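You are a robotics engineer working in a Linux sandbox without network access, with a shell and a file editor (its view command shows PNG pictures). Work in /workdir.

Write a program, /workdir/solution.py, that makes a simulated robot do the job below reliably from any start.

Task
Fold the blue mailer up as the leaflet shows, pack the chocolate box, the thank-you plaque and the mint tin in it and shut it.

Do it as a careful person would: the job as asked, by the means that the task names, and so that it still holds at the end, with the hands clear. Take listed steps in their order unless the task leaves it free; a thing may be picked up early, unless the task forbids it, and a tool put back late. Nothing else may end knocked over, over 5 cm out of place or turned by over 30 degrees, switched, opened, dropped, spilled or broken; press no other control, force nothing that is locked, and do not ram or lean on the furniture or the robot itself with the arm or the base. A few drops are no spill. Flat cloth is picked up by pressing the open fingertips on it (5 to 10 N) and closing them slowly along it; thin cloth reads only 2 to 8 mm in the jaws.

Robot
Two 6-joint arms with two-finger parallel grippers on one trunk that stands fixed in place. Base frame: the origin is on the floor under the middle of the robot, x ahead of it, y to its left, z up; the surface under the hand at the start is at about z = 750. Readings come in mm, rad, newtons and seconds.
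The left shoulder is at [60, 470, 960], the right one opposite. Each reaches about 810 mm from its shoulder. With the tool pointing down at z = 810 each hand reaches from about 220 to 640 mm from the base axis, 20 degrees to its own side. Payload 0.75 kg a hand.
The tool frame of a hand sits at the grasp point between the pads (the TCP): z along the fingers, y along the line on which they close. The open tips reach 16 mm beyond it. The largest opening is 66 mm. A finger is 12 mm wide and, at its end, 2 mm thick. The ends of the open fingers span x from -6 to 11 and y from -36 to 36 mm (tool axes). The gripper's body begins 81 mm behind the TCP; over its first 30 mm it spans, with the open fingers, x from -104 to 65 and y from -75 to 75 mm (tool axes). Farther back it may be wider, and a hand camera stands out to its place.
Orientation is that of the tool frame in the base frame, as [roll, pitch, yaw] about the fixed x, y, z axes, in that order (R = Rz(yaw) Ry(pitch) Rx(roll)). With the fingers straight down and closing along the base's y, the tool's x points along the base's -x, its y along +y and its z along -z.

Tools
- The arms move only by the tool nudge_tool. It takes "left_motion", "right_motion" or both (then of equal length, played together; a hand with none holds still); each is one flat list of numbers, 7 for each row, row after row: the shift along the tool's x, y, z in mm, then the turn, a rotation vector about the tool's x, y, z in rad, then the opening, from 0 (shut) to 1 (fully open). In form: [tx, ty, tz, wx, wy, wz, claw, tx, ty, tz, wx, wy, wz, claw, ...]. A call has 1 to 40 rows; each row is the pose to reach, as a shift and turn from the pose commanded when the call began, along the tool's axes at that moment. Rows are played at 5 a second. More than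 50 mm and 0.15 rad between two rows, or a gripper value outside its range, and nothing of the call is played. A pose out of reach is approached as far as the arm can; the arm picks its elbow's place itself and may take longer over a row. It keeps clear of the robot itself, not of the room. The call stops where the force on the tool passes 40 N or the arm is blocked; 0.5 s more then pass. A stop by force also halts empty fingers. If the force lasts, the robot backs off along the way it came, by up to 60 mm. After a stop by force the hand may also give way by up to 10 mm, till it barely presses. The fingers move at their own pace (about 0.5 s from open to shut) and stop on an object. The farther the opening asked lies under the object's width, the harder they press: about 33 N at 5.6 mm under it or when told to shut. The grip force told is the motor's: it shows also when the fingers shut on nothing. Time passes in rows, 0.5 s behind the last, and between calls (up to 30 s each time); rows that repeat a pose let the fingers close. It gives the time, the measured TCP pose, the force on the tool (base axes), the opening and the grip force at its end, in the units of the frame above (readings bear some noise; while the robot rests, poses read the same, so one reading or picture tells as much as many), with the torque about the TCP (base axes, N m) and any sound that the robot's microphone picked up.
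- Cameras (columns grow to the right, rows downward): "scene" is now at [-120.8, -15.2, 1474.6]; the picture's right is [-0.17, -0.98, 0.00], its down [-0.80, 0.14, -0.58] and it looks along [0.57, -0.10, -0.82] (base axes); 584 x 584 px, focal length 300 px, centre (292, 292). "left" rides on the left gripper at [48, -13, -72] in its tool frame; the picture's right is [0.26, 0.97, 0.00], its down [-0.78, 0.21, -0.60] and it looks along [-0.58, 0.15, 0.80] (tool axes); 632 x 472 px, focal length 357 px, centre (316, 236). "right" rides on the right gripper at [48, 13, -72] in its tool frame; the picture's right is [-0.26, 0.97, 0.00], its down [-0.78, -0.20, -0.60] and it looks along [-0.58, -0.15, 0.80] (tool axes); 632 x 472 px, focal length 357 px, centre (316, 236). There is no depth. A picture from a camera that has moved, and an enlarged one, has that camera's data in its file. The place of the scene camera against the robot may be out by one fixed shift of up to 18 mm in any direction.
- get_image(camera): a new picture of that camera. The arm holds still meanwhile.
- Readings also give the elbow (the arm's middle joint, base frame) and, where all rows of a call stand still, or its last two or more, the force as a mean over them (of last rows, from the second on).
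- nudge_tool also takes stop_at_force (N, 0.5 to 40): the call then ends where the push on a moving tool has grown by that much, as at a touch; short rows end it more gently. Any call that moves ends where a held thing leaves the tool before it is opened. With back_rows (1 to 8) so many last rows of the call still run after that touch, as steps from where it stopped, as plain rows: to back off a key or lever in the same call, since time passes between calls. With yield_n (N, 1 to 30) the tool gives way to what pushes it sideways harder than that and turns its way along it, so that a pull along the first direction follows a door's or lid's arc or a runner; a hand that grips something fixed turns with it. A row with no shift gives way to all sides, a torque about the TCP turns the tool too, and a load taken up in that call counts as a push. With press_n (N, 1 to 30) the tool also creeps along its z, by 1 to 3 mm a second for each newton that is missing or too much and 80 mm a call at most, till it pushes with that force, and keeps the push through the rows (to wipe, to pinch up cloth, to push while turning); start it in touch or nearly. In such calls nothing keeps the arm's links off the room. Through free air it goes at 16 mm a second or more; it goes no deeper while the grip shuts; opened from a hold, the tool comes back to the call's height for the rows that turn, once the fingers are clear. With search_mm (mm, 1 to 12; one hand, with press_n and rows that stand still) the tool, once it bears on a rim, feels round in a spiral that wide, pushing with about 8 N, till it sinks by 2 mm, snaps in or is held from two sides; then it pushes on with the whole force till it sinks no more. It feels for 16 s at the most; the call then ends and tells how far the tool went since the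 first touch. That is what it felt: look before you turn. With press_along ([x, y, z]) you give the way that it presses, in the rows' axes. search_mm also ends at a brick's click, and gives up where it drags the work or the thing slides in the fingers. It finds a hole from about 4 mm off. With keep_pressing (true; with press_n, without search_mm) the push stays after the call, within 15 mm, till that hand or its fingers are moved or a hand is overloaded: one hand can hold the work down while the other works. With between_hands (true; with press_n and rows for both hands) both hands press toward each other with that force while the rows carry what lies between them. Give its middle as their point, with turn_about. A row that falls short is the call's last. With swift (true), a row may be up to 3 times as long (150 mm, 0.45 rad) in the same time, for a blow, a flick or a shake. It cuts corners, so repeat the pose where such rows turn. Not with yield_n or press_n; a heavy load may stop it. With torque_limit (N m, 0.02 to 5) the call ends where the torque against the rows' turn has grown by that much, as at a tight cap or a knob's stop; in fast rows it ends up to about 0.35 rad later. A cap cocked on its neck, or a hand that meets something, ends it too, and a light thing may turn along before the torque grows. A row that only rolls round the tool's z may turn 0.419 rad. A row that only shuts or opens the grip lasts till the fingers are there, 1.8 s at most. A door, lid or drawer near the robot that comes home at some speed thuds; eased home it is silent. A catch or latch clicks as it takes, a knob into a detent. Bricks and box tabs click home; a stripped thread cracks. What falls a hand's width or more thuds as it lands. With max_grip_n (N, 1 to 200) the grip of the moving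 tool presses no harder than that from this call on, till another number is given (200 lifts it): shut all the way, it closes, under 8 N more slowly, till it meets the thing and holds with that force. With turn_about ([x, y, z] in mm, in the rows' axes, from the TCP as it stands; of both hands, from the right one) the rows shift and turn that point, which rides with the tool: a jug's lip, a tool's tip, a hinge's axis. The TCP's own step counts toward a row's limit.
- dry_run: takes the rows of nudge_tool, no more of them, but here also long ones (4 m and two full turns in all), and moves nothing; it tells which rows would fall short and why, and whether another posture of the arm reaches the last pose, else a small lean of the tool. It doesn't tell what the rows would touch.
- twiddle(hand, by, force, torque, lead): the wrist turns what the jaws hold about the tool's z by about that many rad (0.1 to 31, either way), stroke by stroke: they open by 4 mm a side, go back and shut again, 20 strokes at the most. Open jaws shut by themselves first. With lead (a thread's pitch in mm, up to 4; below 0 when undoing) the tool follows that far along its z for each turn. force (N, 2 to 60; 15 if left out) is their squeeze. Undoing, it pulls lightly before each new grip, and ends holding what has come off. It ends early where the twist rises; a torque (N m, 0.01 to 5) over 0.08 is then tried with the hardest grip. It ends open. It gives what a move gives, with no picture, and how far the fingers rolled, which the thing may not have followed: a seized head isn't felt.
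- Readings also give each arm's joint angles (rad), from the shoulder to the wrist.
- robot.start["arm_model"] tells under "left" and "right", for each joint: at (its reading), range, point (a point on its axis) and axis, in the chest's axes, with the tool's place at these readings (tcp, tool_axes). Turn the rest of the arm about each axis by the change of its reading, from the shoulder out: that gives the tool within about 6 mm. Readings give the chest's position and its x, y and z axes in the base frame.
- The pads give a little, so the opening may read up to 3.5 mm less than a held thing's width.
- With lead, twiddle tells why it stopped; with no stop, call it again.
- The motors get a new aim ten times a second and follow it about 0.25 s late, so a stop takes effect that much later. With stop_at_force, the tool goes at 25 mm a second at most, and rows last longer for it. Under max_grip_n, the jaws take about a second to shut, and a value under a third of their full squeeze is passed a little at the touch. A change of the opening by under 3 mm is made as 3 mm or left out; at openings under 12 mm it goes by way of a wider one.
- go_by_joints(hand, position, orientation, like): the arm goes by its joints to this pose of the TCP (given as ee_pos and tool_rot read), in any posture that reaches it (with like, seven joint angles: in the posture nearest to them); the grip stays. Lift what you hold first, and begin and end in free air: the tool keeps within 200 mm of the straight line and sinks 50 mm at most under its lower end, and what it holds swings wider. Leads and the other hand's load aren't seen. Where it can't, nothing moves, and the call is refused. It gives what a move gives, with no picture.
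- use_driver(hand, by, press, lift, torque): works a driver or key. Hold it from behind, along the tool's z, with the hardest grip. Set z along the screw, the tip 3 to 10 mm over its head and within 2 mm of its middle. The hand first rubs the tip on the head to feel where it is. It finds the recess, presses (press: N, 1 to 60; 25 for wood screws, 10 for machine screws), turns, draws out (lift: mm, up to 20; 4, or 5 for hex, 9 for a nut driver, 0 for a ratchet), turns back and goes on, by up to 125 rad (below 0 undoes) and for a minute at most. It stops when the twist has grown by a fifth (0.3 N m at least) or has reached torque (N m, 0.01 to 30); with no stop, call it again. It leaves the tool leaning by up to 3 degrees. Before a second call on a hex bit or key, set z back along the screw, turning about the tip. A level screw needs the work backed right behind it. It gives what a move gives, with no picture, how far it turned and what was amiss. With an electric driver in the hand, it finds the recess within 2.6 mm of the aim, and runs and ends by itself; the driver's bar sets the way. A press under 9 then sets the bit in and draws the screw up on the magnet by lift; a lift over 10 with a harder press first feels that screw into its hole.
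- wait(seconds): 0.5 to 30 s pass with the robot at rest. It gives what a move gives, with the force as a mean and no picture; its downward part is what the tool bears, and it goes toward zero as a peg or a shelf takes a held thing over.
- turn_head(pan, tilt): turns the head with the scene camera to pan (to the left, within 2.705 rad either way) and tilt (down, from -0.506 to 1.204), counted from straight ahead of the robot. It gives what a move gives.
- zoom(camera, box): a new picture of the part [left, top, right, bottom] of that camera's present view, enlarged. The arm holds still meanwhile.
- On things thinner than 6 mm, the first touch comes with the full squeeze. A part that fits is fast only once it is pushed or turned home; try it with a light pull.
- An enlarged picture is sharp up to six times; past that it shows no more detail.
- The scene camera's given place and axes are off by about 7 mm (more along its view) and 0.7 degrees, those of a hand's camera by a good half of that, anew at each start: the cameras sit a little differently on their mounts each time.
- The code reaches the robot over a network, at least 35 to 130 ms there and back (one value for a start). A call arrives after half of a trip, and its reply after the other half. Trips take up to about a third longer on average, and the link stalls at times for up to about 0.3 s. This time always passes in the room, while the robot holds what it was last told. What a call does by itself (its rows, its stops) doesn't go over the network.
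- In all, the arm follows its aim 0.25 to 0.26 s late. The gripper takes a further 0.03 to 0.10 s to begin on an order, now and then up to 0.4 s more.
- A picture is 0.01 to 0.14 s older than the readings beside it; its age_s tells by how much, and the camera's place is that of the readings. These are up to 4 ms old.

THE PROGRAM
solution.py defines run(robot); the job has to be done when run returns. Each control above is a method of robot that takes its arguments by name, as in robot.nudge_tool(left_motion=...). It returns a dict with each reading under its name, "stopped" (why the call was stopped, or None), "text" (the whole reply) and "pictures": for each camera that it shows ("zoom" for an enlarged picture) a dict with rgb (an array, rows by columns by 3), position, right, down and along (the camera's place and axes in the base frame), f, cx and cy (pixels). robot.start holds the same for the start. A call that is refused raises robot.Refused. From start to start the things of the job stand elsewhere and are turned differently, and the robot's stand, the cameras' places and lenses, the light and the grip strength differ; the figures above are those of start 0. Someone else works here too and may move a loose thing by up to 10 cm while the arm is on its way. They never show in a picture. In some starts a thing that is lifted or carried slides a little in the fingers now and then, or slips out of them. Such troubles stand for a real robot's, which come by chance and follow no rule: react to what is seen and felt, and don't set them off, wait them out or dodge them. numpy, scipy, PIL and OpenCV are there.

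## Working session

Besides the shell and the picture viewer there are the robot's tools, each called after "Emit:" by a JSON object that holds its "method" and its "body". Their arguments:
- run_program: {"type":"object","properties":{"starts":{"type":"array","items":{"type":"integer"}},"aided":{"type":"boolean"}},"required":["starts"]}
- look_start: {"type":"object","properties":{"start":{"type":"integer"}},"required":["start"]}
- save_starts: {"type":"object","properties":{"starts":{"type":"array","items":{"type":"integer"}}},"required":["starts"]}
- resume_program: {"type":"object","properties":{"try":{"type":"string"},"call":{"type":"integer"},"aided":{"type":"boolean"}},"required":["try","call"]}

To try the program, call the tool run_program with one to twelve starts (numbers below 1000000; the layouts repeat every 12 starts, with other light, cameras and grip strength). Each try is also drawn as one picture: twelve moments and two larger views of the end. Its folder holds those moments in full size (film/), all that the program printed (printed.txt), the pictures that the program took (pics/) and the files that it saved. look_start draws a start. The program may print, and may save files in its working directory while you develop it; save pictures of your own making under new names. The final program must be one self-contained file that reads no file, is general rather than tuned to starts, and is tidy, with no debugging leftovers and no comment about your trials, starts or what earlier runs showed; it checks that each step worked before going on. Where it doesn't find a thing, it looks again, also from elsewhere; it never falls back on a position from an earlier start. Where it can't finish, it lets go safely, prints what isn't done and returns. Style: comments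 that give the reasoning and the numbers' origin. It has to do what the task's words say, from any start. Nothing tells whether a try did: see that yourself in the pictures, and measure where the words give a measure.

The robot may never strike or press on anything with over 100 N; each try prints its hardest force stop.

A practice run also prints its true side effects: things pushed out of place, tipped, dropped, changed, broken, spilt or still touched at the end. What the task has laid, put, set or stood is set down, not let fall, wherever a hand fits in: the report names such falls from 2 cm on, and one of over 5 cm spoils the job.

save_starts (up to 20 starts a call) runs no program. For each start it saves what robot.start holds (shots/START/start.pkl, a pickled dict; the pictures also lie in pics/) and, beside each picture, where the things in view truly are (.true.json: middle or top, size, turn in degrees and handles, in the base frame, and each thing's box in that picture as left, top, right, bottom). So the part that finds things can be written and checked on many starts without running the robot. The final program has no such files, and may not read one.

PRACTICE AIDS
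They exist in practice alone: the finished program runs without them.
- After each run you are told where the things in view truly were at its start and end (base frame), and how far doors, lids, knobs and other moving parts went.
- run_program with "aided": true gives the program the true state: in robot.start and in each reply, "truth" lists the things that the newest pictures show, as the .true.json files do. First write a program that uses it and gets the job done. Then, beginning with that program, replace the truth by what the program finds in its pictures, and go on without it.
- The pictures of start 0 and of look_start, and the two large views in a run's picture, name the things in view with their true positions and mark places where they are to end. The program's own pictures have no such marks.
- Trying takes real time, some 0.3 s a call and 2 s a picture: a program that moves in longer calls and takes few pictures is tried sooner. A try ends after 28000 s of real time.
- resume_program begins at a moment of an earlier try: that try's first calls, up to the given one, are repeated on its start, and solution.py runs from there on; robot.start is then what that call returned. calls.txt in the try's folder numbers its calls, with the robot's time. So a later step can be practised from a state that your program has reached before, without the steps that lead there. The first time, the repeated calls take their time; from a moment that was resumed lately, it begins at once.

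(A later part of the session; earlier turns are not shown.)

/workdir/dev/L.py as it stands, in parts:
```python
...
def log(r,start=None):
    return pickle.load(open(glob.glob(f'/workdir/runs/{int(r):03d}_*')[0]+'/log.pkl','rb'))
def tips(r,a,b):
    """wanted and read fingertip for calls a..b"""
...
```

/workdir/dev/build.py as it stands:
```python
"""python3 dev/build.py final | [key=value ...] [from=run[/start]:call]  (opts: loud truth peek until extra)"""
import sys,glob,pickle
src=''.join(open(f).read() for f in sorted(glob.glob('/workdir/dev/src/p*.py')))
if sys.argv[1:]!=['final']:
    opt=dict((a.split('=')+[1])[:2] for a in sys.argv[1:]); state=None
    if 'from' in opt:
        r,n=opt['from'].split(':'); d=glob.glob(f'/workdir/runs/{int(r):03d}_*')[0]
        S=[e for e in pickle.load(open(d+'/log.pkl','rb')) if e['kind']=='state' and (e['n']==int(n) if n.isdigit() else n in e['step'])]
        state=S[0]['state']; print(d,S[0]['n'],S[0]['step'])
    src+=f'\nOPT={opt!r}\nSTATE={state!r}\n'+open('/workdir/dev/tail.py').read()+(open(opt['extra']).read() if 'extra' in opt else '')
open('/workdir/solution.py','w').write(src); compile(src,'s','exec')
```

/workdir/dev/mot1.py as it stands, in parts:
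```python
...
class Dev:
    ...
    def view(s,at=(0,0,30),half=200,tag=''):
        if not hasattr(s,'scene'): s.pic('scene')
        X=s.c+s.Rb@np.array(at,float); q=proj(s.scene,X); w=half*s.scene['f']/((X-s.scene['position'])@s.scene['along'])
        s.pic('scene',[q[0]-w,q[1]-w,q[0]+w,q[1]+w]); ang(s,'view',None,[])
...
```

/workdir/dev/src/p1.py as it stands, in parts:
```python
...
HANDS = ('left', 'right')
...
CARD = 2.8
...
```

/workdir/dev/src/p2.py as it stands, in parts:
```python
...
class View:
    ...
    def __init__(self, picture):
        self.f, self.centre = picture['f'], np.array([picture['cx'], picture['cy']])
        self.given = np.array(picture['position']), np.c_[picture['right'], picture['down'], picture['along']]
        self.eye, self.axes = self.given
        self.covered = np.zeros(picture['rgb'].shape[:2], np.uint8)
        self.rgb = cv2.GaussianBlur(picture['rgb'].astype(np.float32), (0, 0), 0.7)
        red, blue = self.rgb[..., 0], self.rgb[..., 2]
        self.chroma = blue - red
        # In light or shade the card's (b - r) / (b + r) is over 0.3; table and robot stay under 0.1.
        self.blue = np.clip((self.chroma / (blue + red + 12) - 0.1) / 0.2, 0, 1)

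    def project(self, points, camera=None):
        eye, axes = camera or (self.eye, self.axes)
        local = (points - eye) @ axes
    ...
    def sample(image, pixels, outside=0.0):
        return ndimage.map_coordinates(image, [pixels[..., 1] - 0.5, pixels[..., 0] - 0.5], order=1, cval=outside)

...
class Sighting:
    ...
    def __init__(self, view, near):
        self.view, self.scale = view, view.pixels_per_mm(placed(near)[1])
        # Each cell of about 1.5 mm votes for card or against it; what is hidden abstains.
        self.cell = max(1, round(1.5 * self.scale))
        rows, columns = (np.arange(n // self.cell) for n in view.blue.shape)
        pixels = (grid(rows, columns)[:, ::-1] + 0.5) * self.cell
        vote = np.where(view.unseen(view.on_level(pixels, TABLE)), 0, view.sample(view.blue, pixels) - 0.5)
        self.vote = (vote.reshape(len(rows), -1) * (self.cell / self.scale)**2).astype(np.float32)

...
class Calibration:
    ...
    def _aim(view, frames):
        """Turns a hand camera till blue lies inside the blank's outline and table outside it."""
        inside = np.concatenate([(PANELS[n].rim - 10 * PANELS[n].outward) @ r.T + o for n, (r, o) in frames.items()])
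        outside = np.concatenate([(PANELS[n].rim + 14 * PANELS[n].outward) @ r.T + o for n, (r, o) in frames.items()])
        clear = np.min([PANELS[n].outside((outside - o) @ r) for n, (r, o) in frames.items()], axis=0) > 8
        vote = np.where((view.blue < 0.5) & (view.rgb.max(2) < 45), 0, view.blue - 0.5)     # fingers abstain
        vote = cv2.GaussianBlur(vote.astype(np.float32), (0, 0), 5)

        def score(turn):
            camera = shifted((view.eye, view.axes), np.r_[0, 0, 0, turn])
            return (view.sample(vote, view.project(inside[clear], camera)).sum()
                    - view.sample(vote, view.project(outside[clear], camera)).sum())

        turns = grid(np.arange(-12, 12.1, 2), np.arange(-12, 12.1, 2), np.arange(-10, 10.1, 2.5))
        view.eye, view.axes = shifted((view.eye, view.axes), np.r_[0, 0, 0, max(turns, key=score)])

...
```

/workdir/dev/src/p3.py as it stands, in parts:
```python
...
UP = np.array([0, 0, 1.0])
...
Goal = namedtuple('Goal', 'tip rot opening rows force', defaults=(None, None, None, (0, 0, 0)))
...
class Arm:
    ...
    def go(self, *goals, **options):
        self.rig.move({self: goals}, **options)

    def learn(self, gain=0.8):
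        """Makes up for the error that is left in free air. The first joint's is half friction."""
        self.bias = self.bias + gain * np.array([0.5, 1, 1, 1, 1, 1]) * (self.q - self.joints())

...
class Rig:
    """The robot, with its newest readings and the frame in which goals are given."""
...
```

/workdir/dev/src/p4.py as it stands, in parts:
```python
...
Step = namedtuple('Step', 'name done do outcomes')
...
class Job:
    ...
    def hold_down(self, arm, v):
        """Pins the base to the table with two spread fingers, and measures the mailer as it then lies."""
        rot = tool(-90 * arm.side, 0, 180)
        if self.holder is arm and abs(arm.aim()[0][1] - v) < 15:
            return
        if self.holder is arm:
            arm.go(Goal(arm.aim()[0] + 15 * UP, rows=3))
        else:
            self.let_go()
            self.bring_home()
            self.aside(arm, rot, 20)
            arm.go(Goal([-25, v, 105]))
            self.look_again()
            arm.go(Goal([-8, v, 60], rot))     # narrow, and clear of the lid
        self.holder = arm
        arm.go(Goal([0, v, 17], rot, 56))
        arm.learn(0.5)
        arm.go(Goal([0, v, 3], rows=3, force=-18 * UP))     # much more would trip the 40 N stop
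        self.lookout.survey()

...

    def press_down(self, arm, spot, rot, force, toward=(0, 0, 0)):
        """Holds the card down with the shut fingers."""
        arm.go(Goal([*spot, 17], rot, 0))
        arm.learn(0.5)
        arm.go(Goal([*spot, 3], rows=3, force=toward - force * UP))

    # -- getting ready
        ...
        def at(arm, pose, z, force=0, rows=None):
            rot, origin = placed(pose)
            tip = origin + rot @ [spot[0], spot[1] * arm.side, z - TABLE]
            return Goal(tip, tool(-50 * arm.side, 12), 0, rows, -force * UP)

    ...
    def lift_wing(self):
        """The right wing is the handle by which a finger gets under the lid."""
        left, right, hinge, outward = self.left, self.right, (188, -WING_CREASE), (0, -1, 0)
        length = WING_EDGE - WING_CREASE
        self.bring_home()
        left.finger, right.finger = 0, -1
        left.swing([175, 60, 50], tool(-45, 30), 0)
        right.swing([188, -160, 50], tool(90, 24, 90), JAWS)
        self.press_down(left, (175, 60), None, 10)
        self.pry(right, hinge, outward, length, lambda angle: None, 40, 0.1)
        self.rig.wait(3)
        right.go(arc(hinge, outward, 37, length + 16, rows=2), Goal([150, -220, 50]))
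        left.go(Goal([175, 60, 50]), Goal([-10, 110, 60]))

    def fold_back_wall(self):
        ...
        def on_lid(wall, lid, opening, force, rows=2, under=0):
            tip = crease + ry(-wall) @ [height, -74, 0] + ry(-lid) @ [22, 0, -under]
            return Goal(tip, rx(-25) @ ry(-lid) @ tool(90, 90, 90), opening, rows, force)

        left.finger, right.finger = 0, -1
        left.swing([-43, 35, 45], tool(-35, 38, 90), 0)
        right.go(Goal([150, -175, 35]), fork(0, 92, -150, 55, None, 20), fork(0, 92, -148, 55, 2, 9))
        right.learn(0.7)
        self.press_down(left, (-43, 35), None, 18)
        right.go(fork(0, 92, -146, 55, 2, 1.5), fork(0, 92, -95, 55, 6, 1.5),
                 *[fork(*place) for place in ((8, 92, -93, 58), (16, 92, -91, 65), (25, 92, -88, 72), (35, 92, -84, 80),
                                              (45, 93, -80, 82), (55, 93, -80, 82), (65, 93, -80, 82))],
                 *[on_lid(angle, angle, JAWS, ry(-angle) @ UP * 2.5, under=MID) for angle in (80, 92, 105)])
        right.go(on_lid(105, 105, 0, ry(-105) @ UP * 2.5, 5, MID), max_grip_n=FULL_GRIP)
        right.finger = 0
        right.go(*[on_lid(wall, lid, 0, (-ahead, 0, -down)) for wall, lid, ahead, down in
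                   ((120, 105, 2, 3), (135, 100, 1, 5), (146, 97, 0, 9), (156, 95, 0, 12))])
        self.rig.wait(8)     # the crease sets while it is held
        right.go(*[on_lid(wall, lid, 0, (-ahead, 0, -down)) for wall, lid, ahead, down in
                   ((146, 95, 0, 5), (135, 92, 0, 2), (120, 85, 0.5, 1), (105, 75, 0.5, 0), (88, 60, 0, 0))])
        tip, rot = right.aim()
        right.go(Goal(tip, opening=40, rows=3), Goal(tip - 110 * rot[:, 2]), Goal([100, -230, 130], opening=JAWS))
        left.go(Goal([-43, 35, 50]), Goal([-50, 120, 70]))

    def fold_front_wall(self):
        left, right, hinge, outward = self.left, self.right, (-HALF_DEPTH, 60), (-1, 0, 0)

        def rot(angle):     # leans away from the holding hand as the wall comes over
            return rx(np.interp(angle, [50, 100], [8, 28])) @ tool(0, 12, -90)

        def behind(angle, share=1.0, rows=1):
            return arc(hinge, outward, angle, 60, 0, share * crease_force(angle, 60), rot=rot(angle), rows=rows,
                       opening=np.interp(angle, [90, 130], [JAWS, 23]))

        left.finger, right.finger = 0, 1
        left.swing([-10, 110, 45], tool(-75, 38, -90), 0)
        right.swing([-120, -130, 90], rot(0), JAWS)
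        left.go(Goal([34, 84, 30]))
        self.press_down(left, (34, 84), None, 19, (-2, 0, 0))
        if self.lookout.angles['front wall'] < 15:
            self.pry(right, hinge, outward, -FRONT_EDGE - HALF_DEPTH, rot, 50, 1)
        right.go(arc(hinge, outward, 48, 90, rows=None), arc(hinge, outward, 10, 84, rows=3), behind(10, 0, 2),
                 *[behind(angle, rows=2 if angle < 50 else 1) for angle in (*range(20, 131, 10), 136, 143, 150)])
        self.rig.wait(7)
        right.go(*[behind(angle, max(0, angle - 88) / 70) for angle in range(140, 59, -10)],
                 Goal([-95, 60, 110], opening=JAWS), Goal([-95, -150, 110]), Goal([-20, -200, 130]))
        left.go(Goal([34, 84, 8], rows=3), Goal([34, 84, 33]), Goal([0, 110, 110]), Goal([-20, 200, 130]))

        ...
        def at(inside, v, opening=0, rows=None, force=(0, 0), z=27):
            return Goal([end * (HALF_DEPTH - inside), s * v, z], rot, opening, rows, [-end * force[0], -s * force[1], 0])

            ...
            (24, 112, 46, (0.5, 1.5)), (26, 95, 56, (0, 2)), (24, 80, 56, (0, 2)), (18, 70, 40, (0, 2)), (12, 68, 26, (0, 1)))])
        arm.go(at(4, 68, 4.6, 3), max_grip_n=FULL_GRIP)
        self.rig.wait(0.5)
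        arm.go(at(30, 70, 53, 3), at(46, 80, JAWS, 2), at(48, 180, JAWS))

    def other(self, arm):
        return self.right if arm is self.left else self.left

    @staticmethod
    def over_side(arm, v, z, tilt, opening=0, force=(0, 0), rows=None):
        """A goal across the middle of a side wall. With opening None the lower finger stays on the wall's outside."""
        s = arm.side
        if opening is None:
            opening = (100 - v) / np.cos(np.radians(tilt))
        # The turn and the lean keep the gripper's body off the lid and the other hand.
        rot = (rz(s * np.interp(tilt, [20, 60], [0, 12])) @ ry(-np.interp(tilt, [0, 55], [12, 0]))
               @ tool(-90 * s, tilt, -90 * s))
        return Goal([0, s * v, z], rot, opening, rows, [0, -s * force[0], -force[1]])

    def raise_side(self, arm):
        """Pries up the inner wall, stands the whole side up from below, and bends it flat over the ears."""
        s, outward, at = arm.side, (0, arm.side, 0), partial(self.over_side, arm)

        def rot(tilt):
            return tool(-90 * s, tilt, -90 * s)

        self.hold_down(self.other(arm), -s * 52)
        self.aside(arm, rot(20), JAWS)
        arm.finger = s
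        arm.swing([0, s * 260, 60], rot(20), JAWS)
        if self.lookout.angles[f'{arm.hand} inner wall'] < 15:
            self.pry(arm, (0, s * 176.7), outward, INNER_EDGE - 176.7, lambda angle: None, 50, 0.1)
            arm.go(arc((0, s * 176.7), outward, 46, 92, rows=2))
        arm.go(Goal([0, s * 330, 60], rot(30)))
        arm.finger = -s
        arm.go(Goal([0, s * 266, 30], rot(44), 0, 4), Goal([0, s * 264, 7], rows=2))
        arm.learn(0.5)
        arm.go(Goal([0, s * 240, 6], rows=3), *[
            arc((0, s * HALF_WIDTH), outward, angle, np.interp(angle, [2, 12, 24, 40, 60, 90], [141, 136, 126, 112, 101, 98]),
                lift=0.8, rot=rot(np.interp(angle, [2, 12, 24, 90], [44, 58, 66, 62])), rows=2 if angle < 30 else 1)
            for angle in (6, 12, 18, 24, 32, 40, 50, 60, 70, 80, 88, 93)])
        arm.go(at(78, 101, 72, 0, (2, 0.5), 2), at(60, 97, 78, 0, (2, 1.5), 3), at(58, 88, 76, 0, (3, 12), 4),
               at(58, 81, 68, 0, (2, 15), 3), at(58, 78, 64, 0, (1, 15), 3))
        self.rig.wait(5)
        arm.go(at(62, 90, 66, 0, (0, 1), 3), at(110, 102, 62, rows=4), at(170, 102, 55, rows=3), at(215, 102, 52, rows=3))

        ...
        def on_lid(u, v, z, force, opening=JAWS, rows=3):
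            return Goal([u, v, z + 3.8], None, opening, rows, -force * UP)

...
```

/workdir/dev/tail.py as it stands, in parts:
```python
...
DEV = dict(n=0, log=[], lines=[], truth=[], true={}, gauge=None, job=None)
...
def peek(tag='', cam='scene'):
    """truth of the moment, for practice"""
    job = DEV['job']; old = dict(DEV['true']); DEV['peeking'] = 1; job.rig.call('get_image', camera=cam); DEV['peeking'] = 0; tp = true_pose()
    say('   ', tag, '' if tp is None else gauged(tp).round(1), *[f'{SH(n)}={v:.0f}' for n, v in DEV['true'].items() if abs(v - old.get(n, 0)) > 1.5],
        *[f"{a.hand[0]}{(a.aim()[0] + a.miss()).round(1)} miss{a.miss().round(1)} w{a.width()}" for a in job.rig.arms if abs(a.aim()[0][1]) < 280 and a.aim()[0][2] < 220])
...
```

View /tmp/m.png

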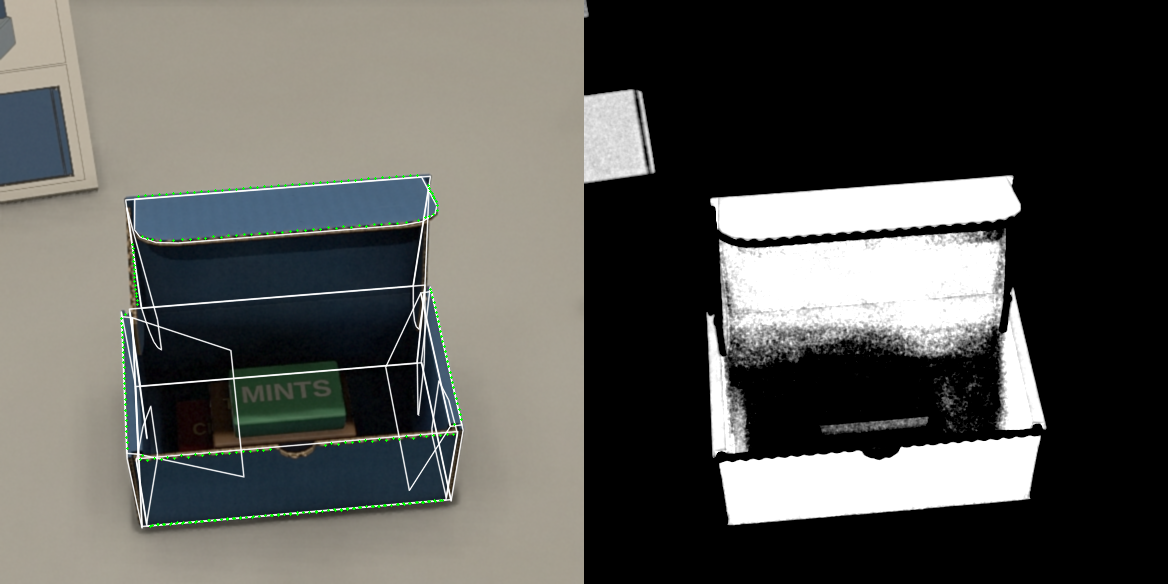

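```bash
cd /workdir && cat > /tmp/a.py <<'E'
exec(open('/workdir/dev/L.py').read())
L=log(62)
print([ (e['n'],{k:v for k,v in e['r'].items() if 'hear' in k or 'sound' in k}) for e in L if 'r' in e and any('hear' in k or 'sound' in k for k in e['r'])])
tips(62,247,261); print(); tips(62,285,296); print(); tips(62,141,161)
for e in L:
    if 'r' in e and e['kind']=='nudge_tool' and 143<=e['n']<=160: print(e['n'],e['r']['left_contact_force'],e['r']['right_contact_force'])
E
python3 /tmp/a.py; grep -n "def lock\|def roll\|def side" -A32 dev/mot1.py | head -90
```

```text
[(292, {'heard': 'click, click'})]
248 l [-0. 51.  3.] miss [ 0.5  4.8 -0.4] [ 0.9 -0.3 -1. ] F [  0.   0. -18.] w 56 56.6
248 r [ -0. -69.  16.] miss [-1.5  1.1 -1.5] [-0.3 -0.   0.2] F [ 0.  0. -1.] w 32 33.1
249 r [  -0. -100.   22.] miss [-0.6 -1.2  0.8] [-0.2 -0.1  0.3] F [0. 0. 2.] w 18 17.9
251 r [  -0. -100.   26.] miss [-0.2  5.9  7.9] [ 1.1 -0.6  0.5] F [0. 0. 2.] w 0 11.3
252 r [  -0. -100.   17.] miss [0.5 6.  9.5] [ 0.9 -1.1  0.3] F [ 0.  0. -3.] w 0 11.3
253 r [  -0. -100.   26.] miss [-2.9  3.7  2.2] [0.3 0.  0.1] F [0. 0. 2.] w 0 9.0
254 r [  -0. -100.   17.] miss [-0.1  4.1  7.9] [ 0.7 -0.7  0.3] F [ 0.  0. -3.] w 0 9.0
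255 r [  -0. -100.   26.] miss [-2.1  3.3  2. ] [0.3 0.  0.2] F [0. 0. 2.] w 0 9.0
256 r [  -0. -100.   17.] miss [-0.2  3.5  7.9] [ 0.7 -0.5  0.3] F [ 0.  0. -3.] w 0 9.0
257 r [  -0. -100.   26.] miss [-2.7  2.8  1.4] [0.3 0.  0.1] F [0. 0. 2.] w 0 9.0
258 r [  -0. -100.   17.] miss [-1.   2.8  7.5] [ 0.5 -0.4  0. ] F [ 0.  0. -3.] w 0 9.0
259 r [  -0. -100.  102.] miss [1.4 2.4 7.7] [ 1.2 -0.9 -0.1] F [0. 0. 0.] w 33 33.1
260 r [   0. -215.  110.] miss [3.1 1.6 8.9] [ 0.7 -1.3 -0.3] F [0. 0. 0.] w 0 0.0

286 l [ 0. 69. 16.] miss [ 4.6 -1.9  3.3] [-0.4 -1.4  0.3] F [ 0.  0. -1.] w 32 32.4
286 r [ -2. -50.   3.] miss [ 0.1 -2.8 -0.5] [-0.4  0.2 -0.1] F [  0.   0. -18.] w 56 56.2
287 l [  0. 100.  22.] miss [ 4.3 -0.5 -1. ] [ 0.1 -0.9  0.2] F [0. 0. 2.] w 18 17.6
289 l [  0. 100.  26.] miss [ 1.9 -7.5  4. ] [-1.  -1.6 -0.4] F [0. 0. 2.] w 0 14.4
290 l [  0. 100.  17.] miss [ 1.6 -7.7  6.8] [-1.3 -1.6 -0.2] F [ 0.  0. -3.] w 0 14.8
291 l [  0. 100.  26.] miss [-0.4 -4.4  0.6] [-0.4 -0.7  0. ] F [0. 0. 2.] w 0 9.8
292 l [  0. 100.  17.] miss [ 0.4 -4.2  7.8] [-0.5 -1.3 -0.2] F [ 0.  0. -3.] w 0 8.6
293 l [  0. 100. 102.] miss [4.  0.8 2.4] [-0.4 -1.   0.7] F [0. 0. 0.] w 33 32.8
294 l [ -0.  60. 100.] miss [-3.3  1.  -1. ] [ 0.8  0.3 -0.6] F [0. 0. 0.] w 0 0.0
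295 l [  0. 215. 110.] miss [-0.8 -0.9  3. ] [-0.2  0.   0.2] F [0. 0. 0.] w 0 0.0

142 l [-43.  35.  45.] miss [-0.7  1.6 -5.1] [ 0.4  0.3 -0.1] F [0. 0. 0.] w 0 0.0
142 r [ 145. -222.   50.] miss [ 0.2 -1.6  0.4] [-0.3  0.1 -0.3] F [0. 0. 0.] w 66 65.9
143 r [ 148. -148.   10.] miss [ 1.1 -1.7 -1.1] [-0.6 -0.1 -0.3] F [0. 0. 0.] w 66 65.9
144 l [-43.  35.  17.] miss [-1.1  1.3 -4.4] [ 0.5  0.3 -0.3] F [0. 0. 0.] w 0 0.0
145 l [-43.  35.   3.] miss [-1.3  2.7 -0.1] [-0.5  1.1  1.6] F [  0.   0. -18.] w 0 0.0
146 r [ 33. -74.  95.] miss [110.8 -26.  -66.7] [ 11.2  75.4 -37.6] F [-2.  0. -1.] w 66 65.9
147 l [-43.  35.  45.] miss [ 0.9 -2.3  4. ] [-0.8 -0.1  0.2] F [0. 0. 0.] w 0 0.0
147 r [ 144. -100.   29.] miss [-0.8  1.4 -0.1] [-0.2  0.   0.2] F [0. 0. 0.] w 66 65.9
148 r [ 145. -222.   50.] miss [3.4 3.2 7. ] [ 0.1 -0.6  0.2] F [0. 0. 0.] w 66 65.9
150 l [-43.  35.  45.] miss [ 0.2 -1.2  5.7] [-0.8 -0.1  0.4] F [0. 0. 0.] w 0 0.0
151 r [ 148. -148.   10.] miss [5.3 3.3 7.5] [-0.  -1.   0.3] F [0. 0. 0.] w 66 65.9
152 l [-43.  35.  17.] miss [ 0.5 -3.5  4.5] [-1.  -0.   0.3] F [0. 0. 0.] w 0 0.0
153 l [-43.  35.   3.] miss [-1.4  0.9 -0.2] [-0.6  1.3  1.5] F [  0.   0. -18.] w 0 0.0
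154 r [ 33. -74.  95.] miss [-6.5 -0.4 -1.2] [-1.2 -0.6  1.5] F [-2.  0. -1.] w 66 65.9
155 r [ 33. -74.  95.] miss [-2.4 -5.1 -1.1] [-1.  -0.4  0.9] F [-2.  0. -1.] w 0 3.1
156 r [-14. -74.  54.] miss [-1.3 -6.2  6.2] [-1.7 -3.5  2.5] F [  0.   0. -12.] w 0 3.1
157 l [-43.  35.   3.] miss [-0.2  0.6 -0.3] [-0.7  1.4  1.6] F [  0.   0. -18.] w 0 0.0
157 r [-14. -74.  54.] miss [-6.6 -7.7 -9.2] [-2.6 -1.   1.9] F [  0.   0. -12.] w 0 2.7
158 r [ 70. -74.  95.] miss [ 0.4 -5.  -3.9] [-0.9 -0.6  0.2] F [0. 0. 0.] w 0 3.5
159 r [ 100. -230.  130.] miss [-0.4  2.7  2.5] [ 0.2 -0.4  0.1] F [0. 0. 0.] w 66 65.9
160 l [-50. 120.  70.] miss [ 0.  -1.5  3.4] [-0.7  0.   0.1] F [0. 0. 0.] w 0 0.0
143 [-1.6, 5.1, 3.0] [-8.9, -2.0, 4.0]
144 [-2.6, 4.2, 3.6] [-7.9, -2.7, 3.6]
145 [-7.7, 12.3, 30.3] [-6.2, -2.2, 3.6]
146 [-1.4, 3.0, 2.9] [-3.7, -2.3, -0.1]
147 [3.5, -6.5, -5.3] [-4.5, -2.1, 0.5]
148 [2.7, -5.8, -5.3] [11.4, 3.9, -3.3]
150 [-0.8, 2.2, 0.3] [9.0, 2.1, -3.1]
151 [-1.4, 1.5, -0.7] [-9.7, -3.7, 3.4]
152 [-2.4, 5.1, 3.7] [-9.2, -4.0, 3.6]
153 [-6.5, 8.2, 27.0] [-8.2, -3.2, 4.1]
154 [-6.2, 7.8, 26.1] [9.3, 1.4, -5.3]
155 [-5.6, 7.5, 25.9] [-5.4, -7.0, 4.8]
156 [-3.8, 6.9, 24.3] [-9.8, -12.6, 33.9]
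158 [-3.8, 5.7, 24.3] [-8.3, -5.1, 0.5]
159 [-3.5, 6.2, 24.7] [-8.0, 0.2, 2.5]
160 [3.4, -7.3, -3.5] [-7.9, -1.2, 1.9]
201:def side_up(D,h,U=0,skip=False):
202-    s=SIDE[h]; D.fing[h]=s; RT=lambda t:tool(h,-90*s,t,-90*s)
203-    def arc(piv,a,r,t,Fr=0,Ft=0,n=1,off=0.4,c=1):
204-        a=np.radians(a); e=np.array([0,s*np.cos(a),np.sin(a)]); k=np.array([0,-s*np.sin(a),np.cos(a)])
205-        return (np.array([U,s*piv,1.4])+r*e-off*k,RT(t),c,n,-Fr*e+Ft*k)
206-    if not skip:
207-        D.run(**{h:D.jway(h,[U,s*259,70],RT(20),1)})
208-        setdown(D,**{h:((U,s*259),RT(20),1,0.6,1)}); D.show('down',[h])
209-        D.run(**{h:[arc(176.7,0,74.8,20,5,-1,4)]}); D.show('poke',[h])
210-    D.run(**{h:[arc(176.7,a,74.8,20,5,1.2) for a in (3,6,9,12,16,20,25,30,35,40,45,50)]}); ang(D,'up',h,[h])
211-    D.run(**{h:[arc(176.7,46,92,20,n=2),arc(176.7,9,92,45,n=4),([U,s*258,8],RT(58),1),([U,s*216,6],RT(58),1,3)]}); ang(D,'under',h,[h])
212-    D.run(**{h:[arc(98.1,a,np.interp(a,[0,60,98],[117,104,96]),np.interp(a,[10,90],[58,80]),0,1,2 if a<30 else 1,1.4) for a in (10,20,30,40,50,60,70,80,88)]}); scene_ang(D,'raised',[h])
213:def side_roll(D,h,U=0,look=True):
214-    s=SIDE[h]; D.fing[h]=s; RT=lambda t:Ry(-np.interp(t,[0,55],[18,0]))@tool(h,-90*s,t,-90*s)
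215-    at=lambda z,t,w,n=2,F=(0,0),v=100.5:([U,s*v,z],RT(t),w/66,n,[0,-s*F[0],-F[1]])
216-    D.run(**{h:[at(75,80,66,F=(1,0)),at(57,80,66,F=(2,0)),at(56,76,42,F=(2,0))]}); scene_ang(D,'',[h])
217-    for t,F in ((62,(4,1.5)),(48,(3.5,3)),(34,(2,4)),(20,(0.5,4))):
218-        D.run(**{h:[at(56,t,42,3,F)]}); scene_ang(D,f't{t}',[h])
219-    D.view([0,s*80,60],150)
220-    D.run(**{h:[at(52,8,38,3,(0,3)),at(44,0,34,3,(0,2))]}); scene_ang(D,'t0',[h])
221-    D.run(**{h:[at(34,0,22,4,(0,1))]}); scene_ang(D,'w22',[h])
222-    D.run(**{h:[at(33,0,6,3)]}); D.call('wait',seconds=1); D.show('shut',[h]); D.view([0,s*80,60],150)
223-def fork(phi,r,v,tilt,n=None,up=0,F=None):
224-    h='right'; s=-1
225-    Q=Ry(-phi); roll=min(phi,40+(phi-40)*0.6,85); elev=np.interp(phi,[60,140,165],[0,14,24])
226-    F=min(phi/10,1)*0.26*np.radians(0.45*phi+6)/r*1000 if F is None else F
227-    return (np.array([56.5,0,1.4])+Q@np.array([r,s*v,up]),Rx(-elev)@Ry(-roll)@tool(h,90,tilt,90),1,n,Q@[0,0,F])
228-def front_wall(D,V=30,top=152):
229-    h='right'
230-    RH=tool('left',-75,40,-90); HP=[36,84]
231-    D.run(left=[here(D,'left',50),([-50,120,70],None,0)],right=[([100,-230,130],None,1)])
232-    D.fing[h]=1; RF=lambda lean,t=12:Rx(lean)@tool(h,0,t,-90)
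233-    D.run(left=D.jway('left',[-10,110,45],RH,0),right=D.jway(h,[-120,-130,90],RF(8),1))
234-    D.run(right=[([-138,V,40],RF(8),1)],left=[([*HP,30],RH,0)]); D.learn()
235-    setdown(D,left=(HP,RH,0,3,16),right=((-138,V),RF(8),1,0.6,1)); D.show()
236-    def arc(a,r,Fr=0,Ft=0,n=1,off=0.4):
237-        lean=np.interp(a,[50,100],[8,20]); c=np.interp(a,[90,130],[1,0.4])
238-        a=np.radians(a); e=np.array([-np.cos(a),0,np.sin(a)]); t=np.array([np.sin(a),0,np.cos(a)])
239-        return (np.array([-56.5,V,1.4])+r*e-off*t,RF(lean),c,n,-Fr*e+Ft*t)
240-    Ft=lambda a,r:0.26*np.radians(min(a,0.45*a+6))/r*1000
241-    D.run(right=[arc(0,74,6,-1,4)],left=[([*HP,3],RH,0,4,[-3,-1,-16])]); D.show('poke')
242-    D.run(right=[arc(a,74,6,1+Ft(a,74)) for a in (3,6,9,12,16,20,25,30,35,40,45,50)]); ang(D,'up',h,HANDS)
243-    D.run(right=[arc(48,90,n=2),arc(10,84,n=3),arc(10,60,n=2)]+[arc(a,60,0,Ft(a,60),2 if a<50 else 1,off=1.4) for a in range(20,131,10)])
244-    D.run(right=[arc(a,60,0,Ft(a,60),1,1.4) for a in np.linspace(136,top-4,3)]); D.call('wait',seconds=7); D.show(); D.view([-20,30,50],200)
245-    D.run(right=[arc(a,60,0,max(0,(a-88)/13),1,1.4) for a in range(140,59,-10)]+[([-95,V,110],None,1),([-95,-150,110],None,1)],left=[([*HP,3],RH,0,9,[0,0,-16])]); scene_ang(D)
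--
247:def side_under(D,h,U=0,stand=False):
248-    s=SIDE[h]; D.fing[h]=s; RT=lambda t:tool(h,-90*s,t,-90*s)
249-    def arc(piv,a,r,t,Fr=0,Ft=0,n=1,off=0.4,c=1):
250-        a=np.radians(a); e=np.array([0,s*np.cos(a),np.sin(a)]); k=np.array([0,-s*np.sin(a),np.cos(a)])
251-        return (np.array([U,s*piv,1.4])+r*e-off*k,RT(t),c,n,-Fr*e+Ft*k)
252-    D.run(**{h:D.jway(h,[U,s*259,70],RT(20),1)})
253-    if stand:
254-        D.run(**{h:[([-90,s*170,100],None,0),([-90,s*70,62],None,0),([-60,s*70,62],None,0,4,[1,0,0]),([-90,s*70,62],None,0,3),([-90,s*170,100],None,0),([U,s*259,70],None,1)]}); scene_ang(D,'stood',[h])
255-    setdown(D,**{h:((U,s*259),RT(20),1,0.6,1)})
256-    D.run(**{h:[arc(176.7,0,74.8,20,5,-1,4)]+[arc(176.7,a,74.8,20,5,1.2) for a in (3,6,9,12,16,20,25,30,35,40,45,50)]}); ang(D,'up',h,[h])
257-    side_raise(D,h,U)
258:def side_raise(D,h,U=0):
259-    s=SIDE[h]; RT=lambda t:tool(h,-90*s,t,-90*s)
260-    def arc(piv,a,r,t,Fr=0,Ft=0,n=1,off=0.4,c=1):
261-        a=np.radians(a); e=np.array([0,s*np.cos(a),np.sin(a)]); k=np.array([0,-s*np.sin(a),np.cos(a)])
262-        return (np.array([U,s*piv,1.4])+r*e-off*k,RT(t),c,n,-Fr*e+Ft*k)
263-    D.run(**{h:[arc(176.7,46,92,20,n=2),([U,s*330,60],RT(30),1)]})
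264-    D.fing[h]=-s
265-    D.run(**{h:[([U,s*266,30],RT(44),0,4),([U,s*264,7],RT(44),0,2)]}); D.learn(h)
266-    D.run(**{h:[([U,s*240,6],RT(44),0,3)]+[arc(98.1,a,np.interp(a,[2,12,24,40,60,90],[141,136,126,112,101,98]),np.interp(a,[2,12,24,90],[44,58,66,62]),0,0.8,2 if a<30 else 1,1.4,0) for a in (6,12,18,24,32,40,50,60,70,80,88,93)]}); scene_ang(D,'raised',[h])
267:def side_roll(D,h,U=0,look=True):
268-    s=SIDE[h]; D.fing[h]=-s; RT=lambda t:Ry(-np.interp(t,[0,55],[18,0]))@tool(h,-90*s,t,-90*s)
269-    def at(B,C,a,t,w,F=None,n=2):
270-        B,P=np.radians([B,B+C]); d=lambda x:np.array([0,-s*np.sin(x),np.cos(x)]); k=d(P+np.pi/2)
271-        T=np.array([U,s*98.1,76.6])+6.8*d(B)+a*d(P)-1.4*k
272-        if w is None: w=(100.5-s*T[1])/np.cos(np.radians(t))
273-        return (T,RT(t),w/66,n,k*(100/(a+6) if F is None else F))
274-    kw={'max_grip_n':200}
275-    D.run(**{h:[at(5,24,9,50,4,1.5),at(12,33,8,38,20,6),at(30,35,8,30,26,9)]}); scene_ang(D,'30',[h])
276-    D.run(**{h:[at(55,35,8,22,28,8),at(80,35,9,14,28,8),at(95,35,11,8,28,8)]}); scene_ang(D,'95',[h])
277-    D.run(kw,**{h:[at(92,38,20,5,32,4),at(92,48,28,2,32,3)]}); scene_ang(D,'140',[h])
278-    D.fing[h]=0
279-    D.run(kw,**{h:[([U,s*92,47],RT(0),18/66,2,[0,0,-1]),([U,s*94.7,44],RT(0),5/66,3,[0,0,-4])]}); scene_ang(D,'shut',[h]); D.show('',[h])
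280-    D.run(kw,**{h:[([U,s*94.7,38],RT(0),5/66,3,[0,0,-14])]}); D.view([0,s*70,50],120)
281-def lidgrip(th,psi,c,F=0,n=2,d=25,v=-74,elev=25,off=0):
282-    T=np.array([56.5,v,1.4])+Ry(-th)@[74.9,0,0]+Ry(-psi)@[d,0,-off]
283-    return (T,Rx(-elev)@Ry(-psi)@tool('right',90,90,90),c,n,[0,0,-F])
284-def back_wall(D):
285-    h='right'; s=-1; kw={'max_grip_n':200}
286-    RH=tool('left',-35,38,90); HP=[-43,35]
287-    D.run(left=[here(D,'left',45),([*HP,45],None,0)],right=[([150,s*170,30],None,1),fork(0,92,150,55,up=20)])
288-    D.run(left=D.jway('left',[*HP,35],RH,0)); D.learn()
289-    D.run(left=[([*HP,15],RH,0)],right=[fork(0,92,148,55,up=9)]); D.learn()
290-    D.run(left=[([*HP,3],RH,0,3,[0,0,-18])],right=[fork(0,92,146,55,2,up=1.5),fork(0,92,95,55,6,up=1.5)])
```

```bash
cd /workdir && cat > /tmp/a.py <<'E'
exec(open('/workdir/dev/L.py').read())
L=log(int(sys.argv[1]))
out=[]
for e in L:
    if e['kind']=='state': out.append('\n'+e['step']+':')
    if 'r' in e and e['kind'] in('nudge_tool',):
        for h in HANDS:
            F=np.linalg.norm(e['r'][h+'_contact_force'])
            if F>27: out.append(f"{e['n']}{h[0]}{F:.0f}")
print(' '.join(out))
E
cp /tmp/a.py dev/forces.py; python3 dev/forces.py 62
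```

```text
lift the right wing: 134l27 
stand up the back wall: 145l34 
stand up the back wall: 153l29 154l28 155l28 156r37 
stand up the front wall: 166l31 167l31 
fold in the left front ear: 
fold in the left back ear: 
fold in the right front ear: 210l30 212l28 213l28 215l28 216l28 217l27 218l28 220l28 
fold in the right back ear: 222l28 223l28 224l28 226l28 
raise the right side: 230l30 232l30 233l31 235l31 236l29 237l30 238l31 239l30 240l29 241l30 242l31 243l29 244l29 246l30 
lock the right side: 248l31 
raise the left side: 
lock the left side: 
fold in the tuck flap: 
fold in the left wing: 
fold in the right wing: 323l31 325l32 326l30 328l31 329l30 330l30 331l30 332l30 334l30 
pack the chocolate box: 
pack the thank-you plaque: 
pack the mint tin: 
lower the lid: 
lower the lid: 
lower the lid: 
lower the lid:
```

```bash
cd /workdir && cat > /tmp/x.py <<'E'
_play2 = Rig.play
def play2(self, plans, **o):
    n = max(map(len, plans.values()))
    if n > 24 and DEV['n'] > 144:
        for k in range(0, n, 2):
            _play2(self, {a: p[k:k+2] for a, p in plans.items()}, **o)
            peek(f"{k} {self.reply['left_contact_force']} {self.reply['right_contact_force']}")
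        raise Enough
    else: _play2(self, plans, **o)
Rig.play = play2
E
python3 dev/build.py from=62:141 extra=/tmp/x.py
```

```text
/workdir/runs/062_start3 141 stand up the back wall
```

Emit:
{"method": "resume_program", "body": {"try": "062_start3", "call": 141, "aided": true}}

```text
start 3: the program ran to its end; ended at 303 s after 32 calls; force stops 0; side effects: gift box is still touched; gift box lid is still touched; gift box right dust is still touched; picture: runs/063_start3/film.png
truly, at the start (base frame, mm): blue mailer middle [313.0, -18.0, 751.0], turned -123.0 degrees; chocolate box middle [460.0, 370.0, 758.0], turned -89.0 degrees; blue mailer inside top [316.0, -20.0, 753.0], turned -123.0 degrees; thank-you plaque middle [322.0, -264.0, 758.0], turned -87.0 degrees; mint tin middle [516.0, -340.0, 758.0], turned -76.0 degrees; blue mailer left outer wall middle [387.0, 96.0, 751.0], turned to -0.0 degrees (shut 90.0, open 0.0); blue mailer left front ear middle [300.0, 133.0, 751.0], turned to -0.0 degrees (shut 90.0, open 0.0); blue mailer left wall top middle [409.0, 130.0, 751.0], turned to 0.0 degrees (shut 90.0, open 0.0); blue mailer left inner wall middle [431.0, 164.0, 751.0], turned to 0.0 degrees (shut 90.0, open 0.0); blue mailer front wall middle [234.0, 33.0, 751.0], turned to -0.0 degrees (shut 90.0, open 0.0); blue mailer left back ear middle [456.0, 33.0, 751.0], turned to 0.0 degrees (shut 90.0, open 0.0); blue mailer back wall middle [392.0, -69.0, 751.0], turned to -0.0 degrees (shut 90.0, open 0.0); blue mailer left lid wing middle [531.0, -23.0, 751.0], turned to 0.0 degrees (shut 90.0, open 0.0); blue mailer right back ear middle [325.0, -169.0, 751.0], turned to 0.0 degrees (shut 90.0, open 0.0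); blue mailer lid middle [469.0, -119.0, 751.0], turned to -0.0 degrees (shut 90.0, open 0.0); blue mailer right outer wall middle [239.0, -132.0, 751.0], turned to -0.0 degrees (shut 90.0, open 0.0)
truly, at the end (base frame, mm): blue mailer middle [391.0, -27.0, 751.0], turned -88.0 degrees; chocolate box middle [459.0, 474.0, 758.0], turned -90.0 degrees; blue mailer inside top [395.0, -27.0, 753.0], turned -88.0 degrees; thank-you plaque middle [324.0, -478.0, 758.0], turned -89.0 degrees; mint tin middle [514.0, -482.0, 758.0], turned -90.0 degrees; blue mailer right lid wing middle [402.0, -141.0, 871.0], turned to 16.1 degrees (shut 90.0, open 0.0); blue mailer front wall middle [298.0, -30.0, 752.0], turned to 1.3 degrees (shut 90.0, open 0.0); blue mailer right back ear middle [440.0, -146.0, 786.0], turned to 0.1 degrees (shut 90.0, open 0.0); blue mailer left front ear middle [295.0, 90.0, 752.0], turned to 0.1 degrees (shut 90.0, open 0.0); blue mailer lid middle [405.0, -27.0, 874.0], turned to 1.4 degrees (shut 90.0, open 0.0); blue mailer right outer wall middle [396.0, -163.0, 752.0], turned to 0.4 degrees (shut 90.0, open 0.0); blue mailer back wall middle [436.0, -26.0, 787.0], turned to 108.4 degrees (shut 90.0, open 0.0); blue mailer left outer wall middle [387.0, 109.0, 752.0], turned to 0.7 degrees (shut 90.0, open 0.0); blue mailer right wall top middle [397.0, -204.0, 752.0], turned to 0.3 degrees (shut 90.0, open 0.0); blue mailer left back ear middle [432.0, 94.0, 786.0], turned to 0.2 degrees (shut 90.0, open 0.0); blue mailer right front ear middle [303.0, -150.0, 752.0], turned to 0.0 degrees (shut 90.0, open 0.0)
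truly, parts that move: blue mailer left outer wall turns from 90 (shut) to 0 (open) degrees: -0 at the start, -0 to 0.8 on the way, 0.7 at the end; blue mailer left front ear turns from 90 (shut) to 0 (open) degrees: -0 at the start, -0 to 0.1 on the way, 0.1 at the end; blue mailer left wall top turns from 90 (shut) to 0 (open) degrees: 0 at the start, 0 to 0.2 on the way, 0.2 at the end; blue mailer left inner wall turns from 90 (shut) to 0 (open) degrees: 0 at the start, 0 to 0 on the way, -0 at the end; blue mailer front wall turns from 90 (shut) to 0 (open) degrees: -0 at the start, -0 to 2.6 on the way, 1.3 at the end; blue mailer left back ear turns from 90 (shut) to 0 (open) degrees: 0 at the start, 0 to 0.2 on the way, 0.2 at the end; blue mailer back wall turns from 90 (shut) to 0 (open) degrees: -0 at the start, -0.1 to 108.4 on the way, 108.4 at the end; blue mailer left lid wing turns from 90 (shut) to 0 (open) degrees: 0 at the start, 0 to 0.3 on the way, 0.3 at the end
```

```bash
cd /workdir && cut -c1-250 runs/063_start3/dev.txt
```

```text
141 STAND UP THE BACK WALL t=279
147     0 [-5.7, 11.8, 27.8] [-4.9, -1.9, 4.7] [389.  -25.    1.4] l[-43.6  36.6   2.6] miss[-0.6  1.6 -0.4] w0.0 r[ 150.5 -145.7    3.9] miss[2.  0.3 1. ] w65.9
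149     2 [-4.9, 11.2, 28.3] [-8.9, -3.8, 4.2] [389.  -25.    1.4] l[-43.6  36.6   2.6] miss[-0.6  1.6 -0.4] w0.0 r[ 148.3 -127.4    2.8] miss[-0.2  1.6 -0.1] w65.9
151     4 [-5.8, 11.0, 28.5] [-8.4, -4.1, 3.3] [389.  -25.    1.4] rw=21 l[-43.6  36.6   2.6] miss[-0.6  1.6 -0.4] w0.0 r[ 148.2 -112.     3.3] miss[-0.3  0.   0.4] w65.9
153     6 [-6.0, 9.9, 28.8] [-9.4, -4.7, 2.7] [389.  -25.    1.4] rw=28 l[-43.5  36.5   2.6] miss[-0.5  1.5 -0.4] w0.0 r[150.3 -98.    2.5] miss[ 1.8 -3.  -0.4] w65.9
155     8 [-5.5, 9.6, 29.3] [11.6, 3.6, -8.9] [389.  -25.    1.4] bw=5 l[-43.5  36.5   2.6] miss[-0.5  1.5 -0.4] w0.0 r[148.3 -96.4  10.8] miss[ 0.7 -3.4 -3.4] w65.9
157     10 [-6.0, 9.8, 29.1] [12.1, 2.0, -10.4] [389.  -25.    1.4] bw=12 l[-43.5  36.4   2.6] miss[-0.5  1.4 -0.4] w0.0 r[146.5 -95.7  21.9] miss[ 1.5 -4.7 -4.9] w65.9
159     12 [-6.5, 10.5, 31.5] [9.2, 1.6, -8.4] [389.  -25.2   1.4] bw=16 l[-43.4  36.3   2.9] miss[-0.4  1.3 -0.1] w0.0 r[143.3 -96.   34.4] miss[ 3.4 -8.  -5.9] w65.9
161     14 [-5.5, 10.2, 30.6] [2.1, -2.9, 0.7] [389.6 -24.6   2. ] bw=25 l[-43.1  36.4   3.2] miss[-0.1  1.4  0.2] w0.0 r[137.8 -94.8  51.2] miss[  6.  -10.8  -3. ] w65.9
163     16 [-5.8, 9.5, 29.9] [10.5, -1.3, -10.8] [389.6 -24.6   2. ] bw=33 l[-43.1  36.3   3.2] miss[-0.1  1.3  0.2] w0.0 r[130.8 -94.6  62.1] miss[  8.5 -14.6  -5.1] w65.9
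165     18 [-5.7, 10.6, 30.0] [9.6, -2.9, -9.3] [389.8 -24.6   2. ] bw=45 l[-43.1  36.3   3.2] miss[-0.1  1.3  0.2] w0.0 r[118.9 -94.5  74.7] miss[  9.1 -14.5  -2.9] w65.9
167     20 [-4.8, 8.1, 27.3] [9.8, -1.3, -8.8] [389.8 -24.6   2. ] bw=56 l[-43.1  36.4   3.1] miss[-0.1  1.4  0.1] w0.0 r[105.3 -93.9  83.9] miss[  9.5 -13.9  -1.8] w65.9
169     22 [-4.3, 7.9, 27.5] [10.0, 2.5, -8.1] [390.  -24.6   2.2] rw=25 lid=-1 bw=82 l[-43.   36.3   3. ] miss[-0.   1.3 -0. ] w0.0 r[ 72.9 -76.7  95.4] miss[-1.8 -2.7 -1.2] w65.9
171     24 [-4.4, 7.6, 27.8] [9.9, 1.3, -7.4] [390.  -24.6   2.2] rw=20 bw=94 l[-43.   36.3   3. ] miss[-0.   1.3 -0. ] w0.0 r[ 53.5 -76.8  96.5] miss[-1.  -2.8 -1.8] w65.9
173     26 [-4.2, 6.8, 27.0] [7.6, 1.8, -6.9] [390.  -24.6   2.2] rw=16 lid=1 bw=108 l[-43.   36.2   2.9] miss[-0.   1.2 -0.1] w0.0 r[ 28.4 -74.   94.4] miss[-4.3 -0.  -0.9] w65.9
```

```bash
cd /workdir && python3 - <<'E'
import re
def sub(f,a,b):
    s=open(f).read(); assert s.count(a)==1,(a,s.count(a)); open(f,'w').write(s.replace(a,b))
p2,p3,p4='dev/src/p2.py','dev/src/p3.py','dev/src/p4.py'
sub(p2,"""        self.blue = np.clip((self.chroma / (blue + red + 12) - 0.1) / 0.2, 0, 1)
""","""        self.blue = np.clip((self.chroma / (blue + red + 12) - 0.1) / 0.2, 0, 1)
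        # Each pixel votes for card or against it. The black fingers and the box's dark inside abstain.
        self.vote = np.where((self.blue < 0.5) & (self.rgb.max(2) < 45), 0, self.blue - 0.5).astype(np.float32)
""")
sub(p2,"""        # Each cell of about 1.5 mm votes for card or against it; what is hidden abstains.
""","""        # The votes are counted in cells of about 1.5 mm; what is hidden abstains.
""")
sub(p2,"view.sample(view.blue, pixels) - 0.5)","view.sample(view.vote, pixels))")
sub(p2,"""        vote = np.where((view.blue < 0.5) & (view.rgb.max(2) < 45), 0, view.blue - 0.5)     # fingers abstain
        vote = cv2.GaussianBlur(vote.astype(np.float32), (0, 0), 5)
""","""        vote = cv2.GaussianBlur(view.vote, (0, 0), 5)
""")
sub(p3,"""    def learn(self, gain=0.8):""","""    def bear(self, *goals):
        \"\"\"Goes through goals that press ever harder, while the reading, friction and all, stays well off the 40 N stop.\"\"\"
        for goal in goals:
            self.go(goal)
            if np.linalg.norm(self.rig.reply[f'{self.hand}_contact_force']) > 25:
                break

    def learn(self, gain=0.8):""")
sub(p4,"""        arm.go(Goal([0, v, 17], rot, 56))
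        arm.learn(0.5)
        arm.go(Goal([0, v, 3], rows=3, force=-18 * UP))     # much more would trip the 40 N stop
""","""        self.press_down(arm, (0, v), 18, rot, 56)
""")
sub(p4,"""    def press_down(self, arm, spot, rot, force, toward=(0, 0, 0)):
        \"\"\"Holds the card down with the shut fingers.\"\"\"
        arm.go(Goal([*spot, 17], rot, 0))
        arm.learn(0.5)
        arm.go(Goal([*spot, 3], rows=3, force=toward - force * UP))
""","""    @staticmethod
    def press_down(arm, spot, force, rot=None, opening=0):
        arm.go(Goal([*spot, 19], rot, opening))
        arm.learn(0.5)
        arm.bear(Goal([*spot, CARD], rows=3, force=-0.6 * force * UP),
                 *[Goal([*spot, CARD], rows=1, force=-share * force * UP) for share in (0.75, 0.88, 1)])
""")
sub(p4,"self.press_down(left, (175, 60), None, 10)","self.press_down(left, (175, 60), 10)")
sub(p4,"self.press_down(left, (-43, 35), None, 18)","self.press_down(left, (-43, 35), 18)")
sub(p4,"self.press_down(left, (34, 84), None, 19, (-2, 0, 0))","self.press_down(left, (33, 84), 19)")
sub(p4,"""        right.go(*[on_lid(wall, lid, 0, (-ahead, 0, -down)) for wall, lid, ahead, down in
                   ((120, 105, 2, 3), (135, 100, 1, 5), (146, 97, 0, 9), (156, 95, 0, 12))])
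""","""        right.go(on_lid(120, 105, 0, (-2, 0, -3)), on_lid(135, 100, 0, (-1, 0, -5)))
        right.bear(*[on_lid(wall, 96, 0, -down * UP) for wall, down in ((146, 9), (150, 10), (153, 11), (156, 12))])
""")
sub(p4,"""        arm.go(at(78, 101, 72, 0, (2, 0.5), 2), at(60, 97, 78, 0, (2, 1.5), 3), at(58, 88, 76, 0, (3, 12), 4),
               at(58, 81, 68, 0, (2, 15), 3), at(58, 78, 64, 0, (1, 15), 3))
""","""        arm.go(at(78, 101, 72, 0, (2, 0.5), 2), at(60, 97, 78, 0, (2, 1.5), 3), at(58, 88, 76, 0, (3, 12), 4))
        arm.bear(at(58, 81, 68, 0, (2, 13), 3), at(58, 80, 66, 0, (2, 15), 2), at(58, 78, 64, 0, (1, 15), 2))
""")
E
cat > /tmp/x.py <<'E'
def steps(self):
    def test():
        arm=self.right; at = partial(self.over_side, arm); arm.finger=1
        peek('before')
        arm.go(at(170,110,60), at(60, 105, 68), at(60, 92, 68)); peek('over')
        for F in (3,8,14):
            arm.go(at(60, 81, 68, 0, (0, F), 4)); peek(F)
        arm.go(at(60, 100, 68, rows=3),at(170, 110, 60), at(215, 110, 52)); peek('after')
        raise Enough
    return [Step('test', lambda: False, test, None)]
Job.steps=steps
E
python3 dev/build.py from=62:261 extra=/tmp/x.py
```

```text
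/workdir/runs/062_start3 261 raise the left side
```

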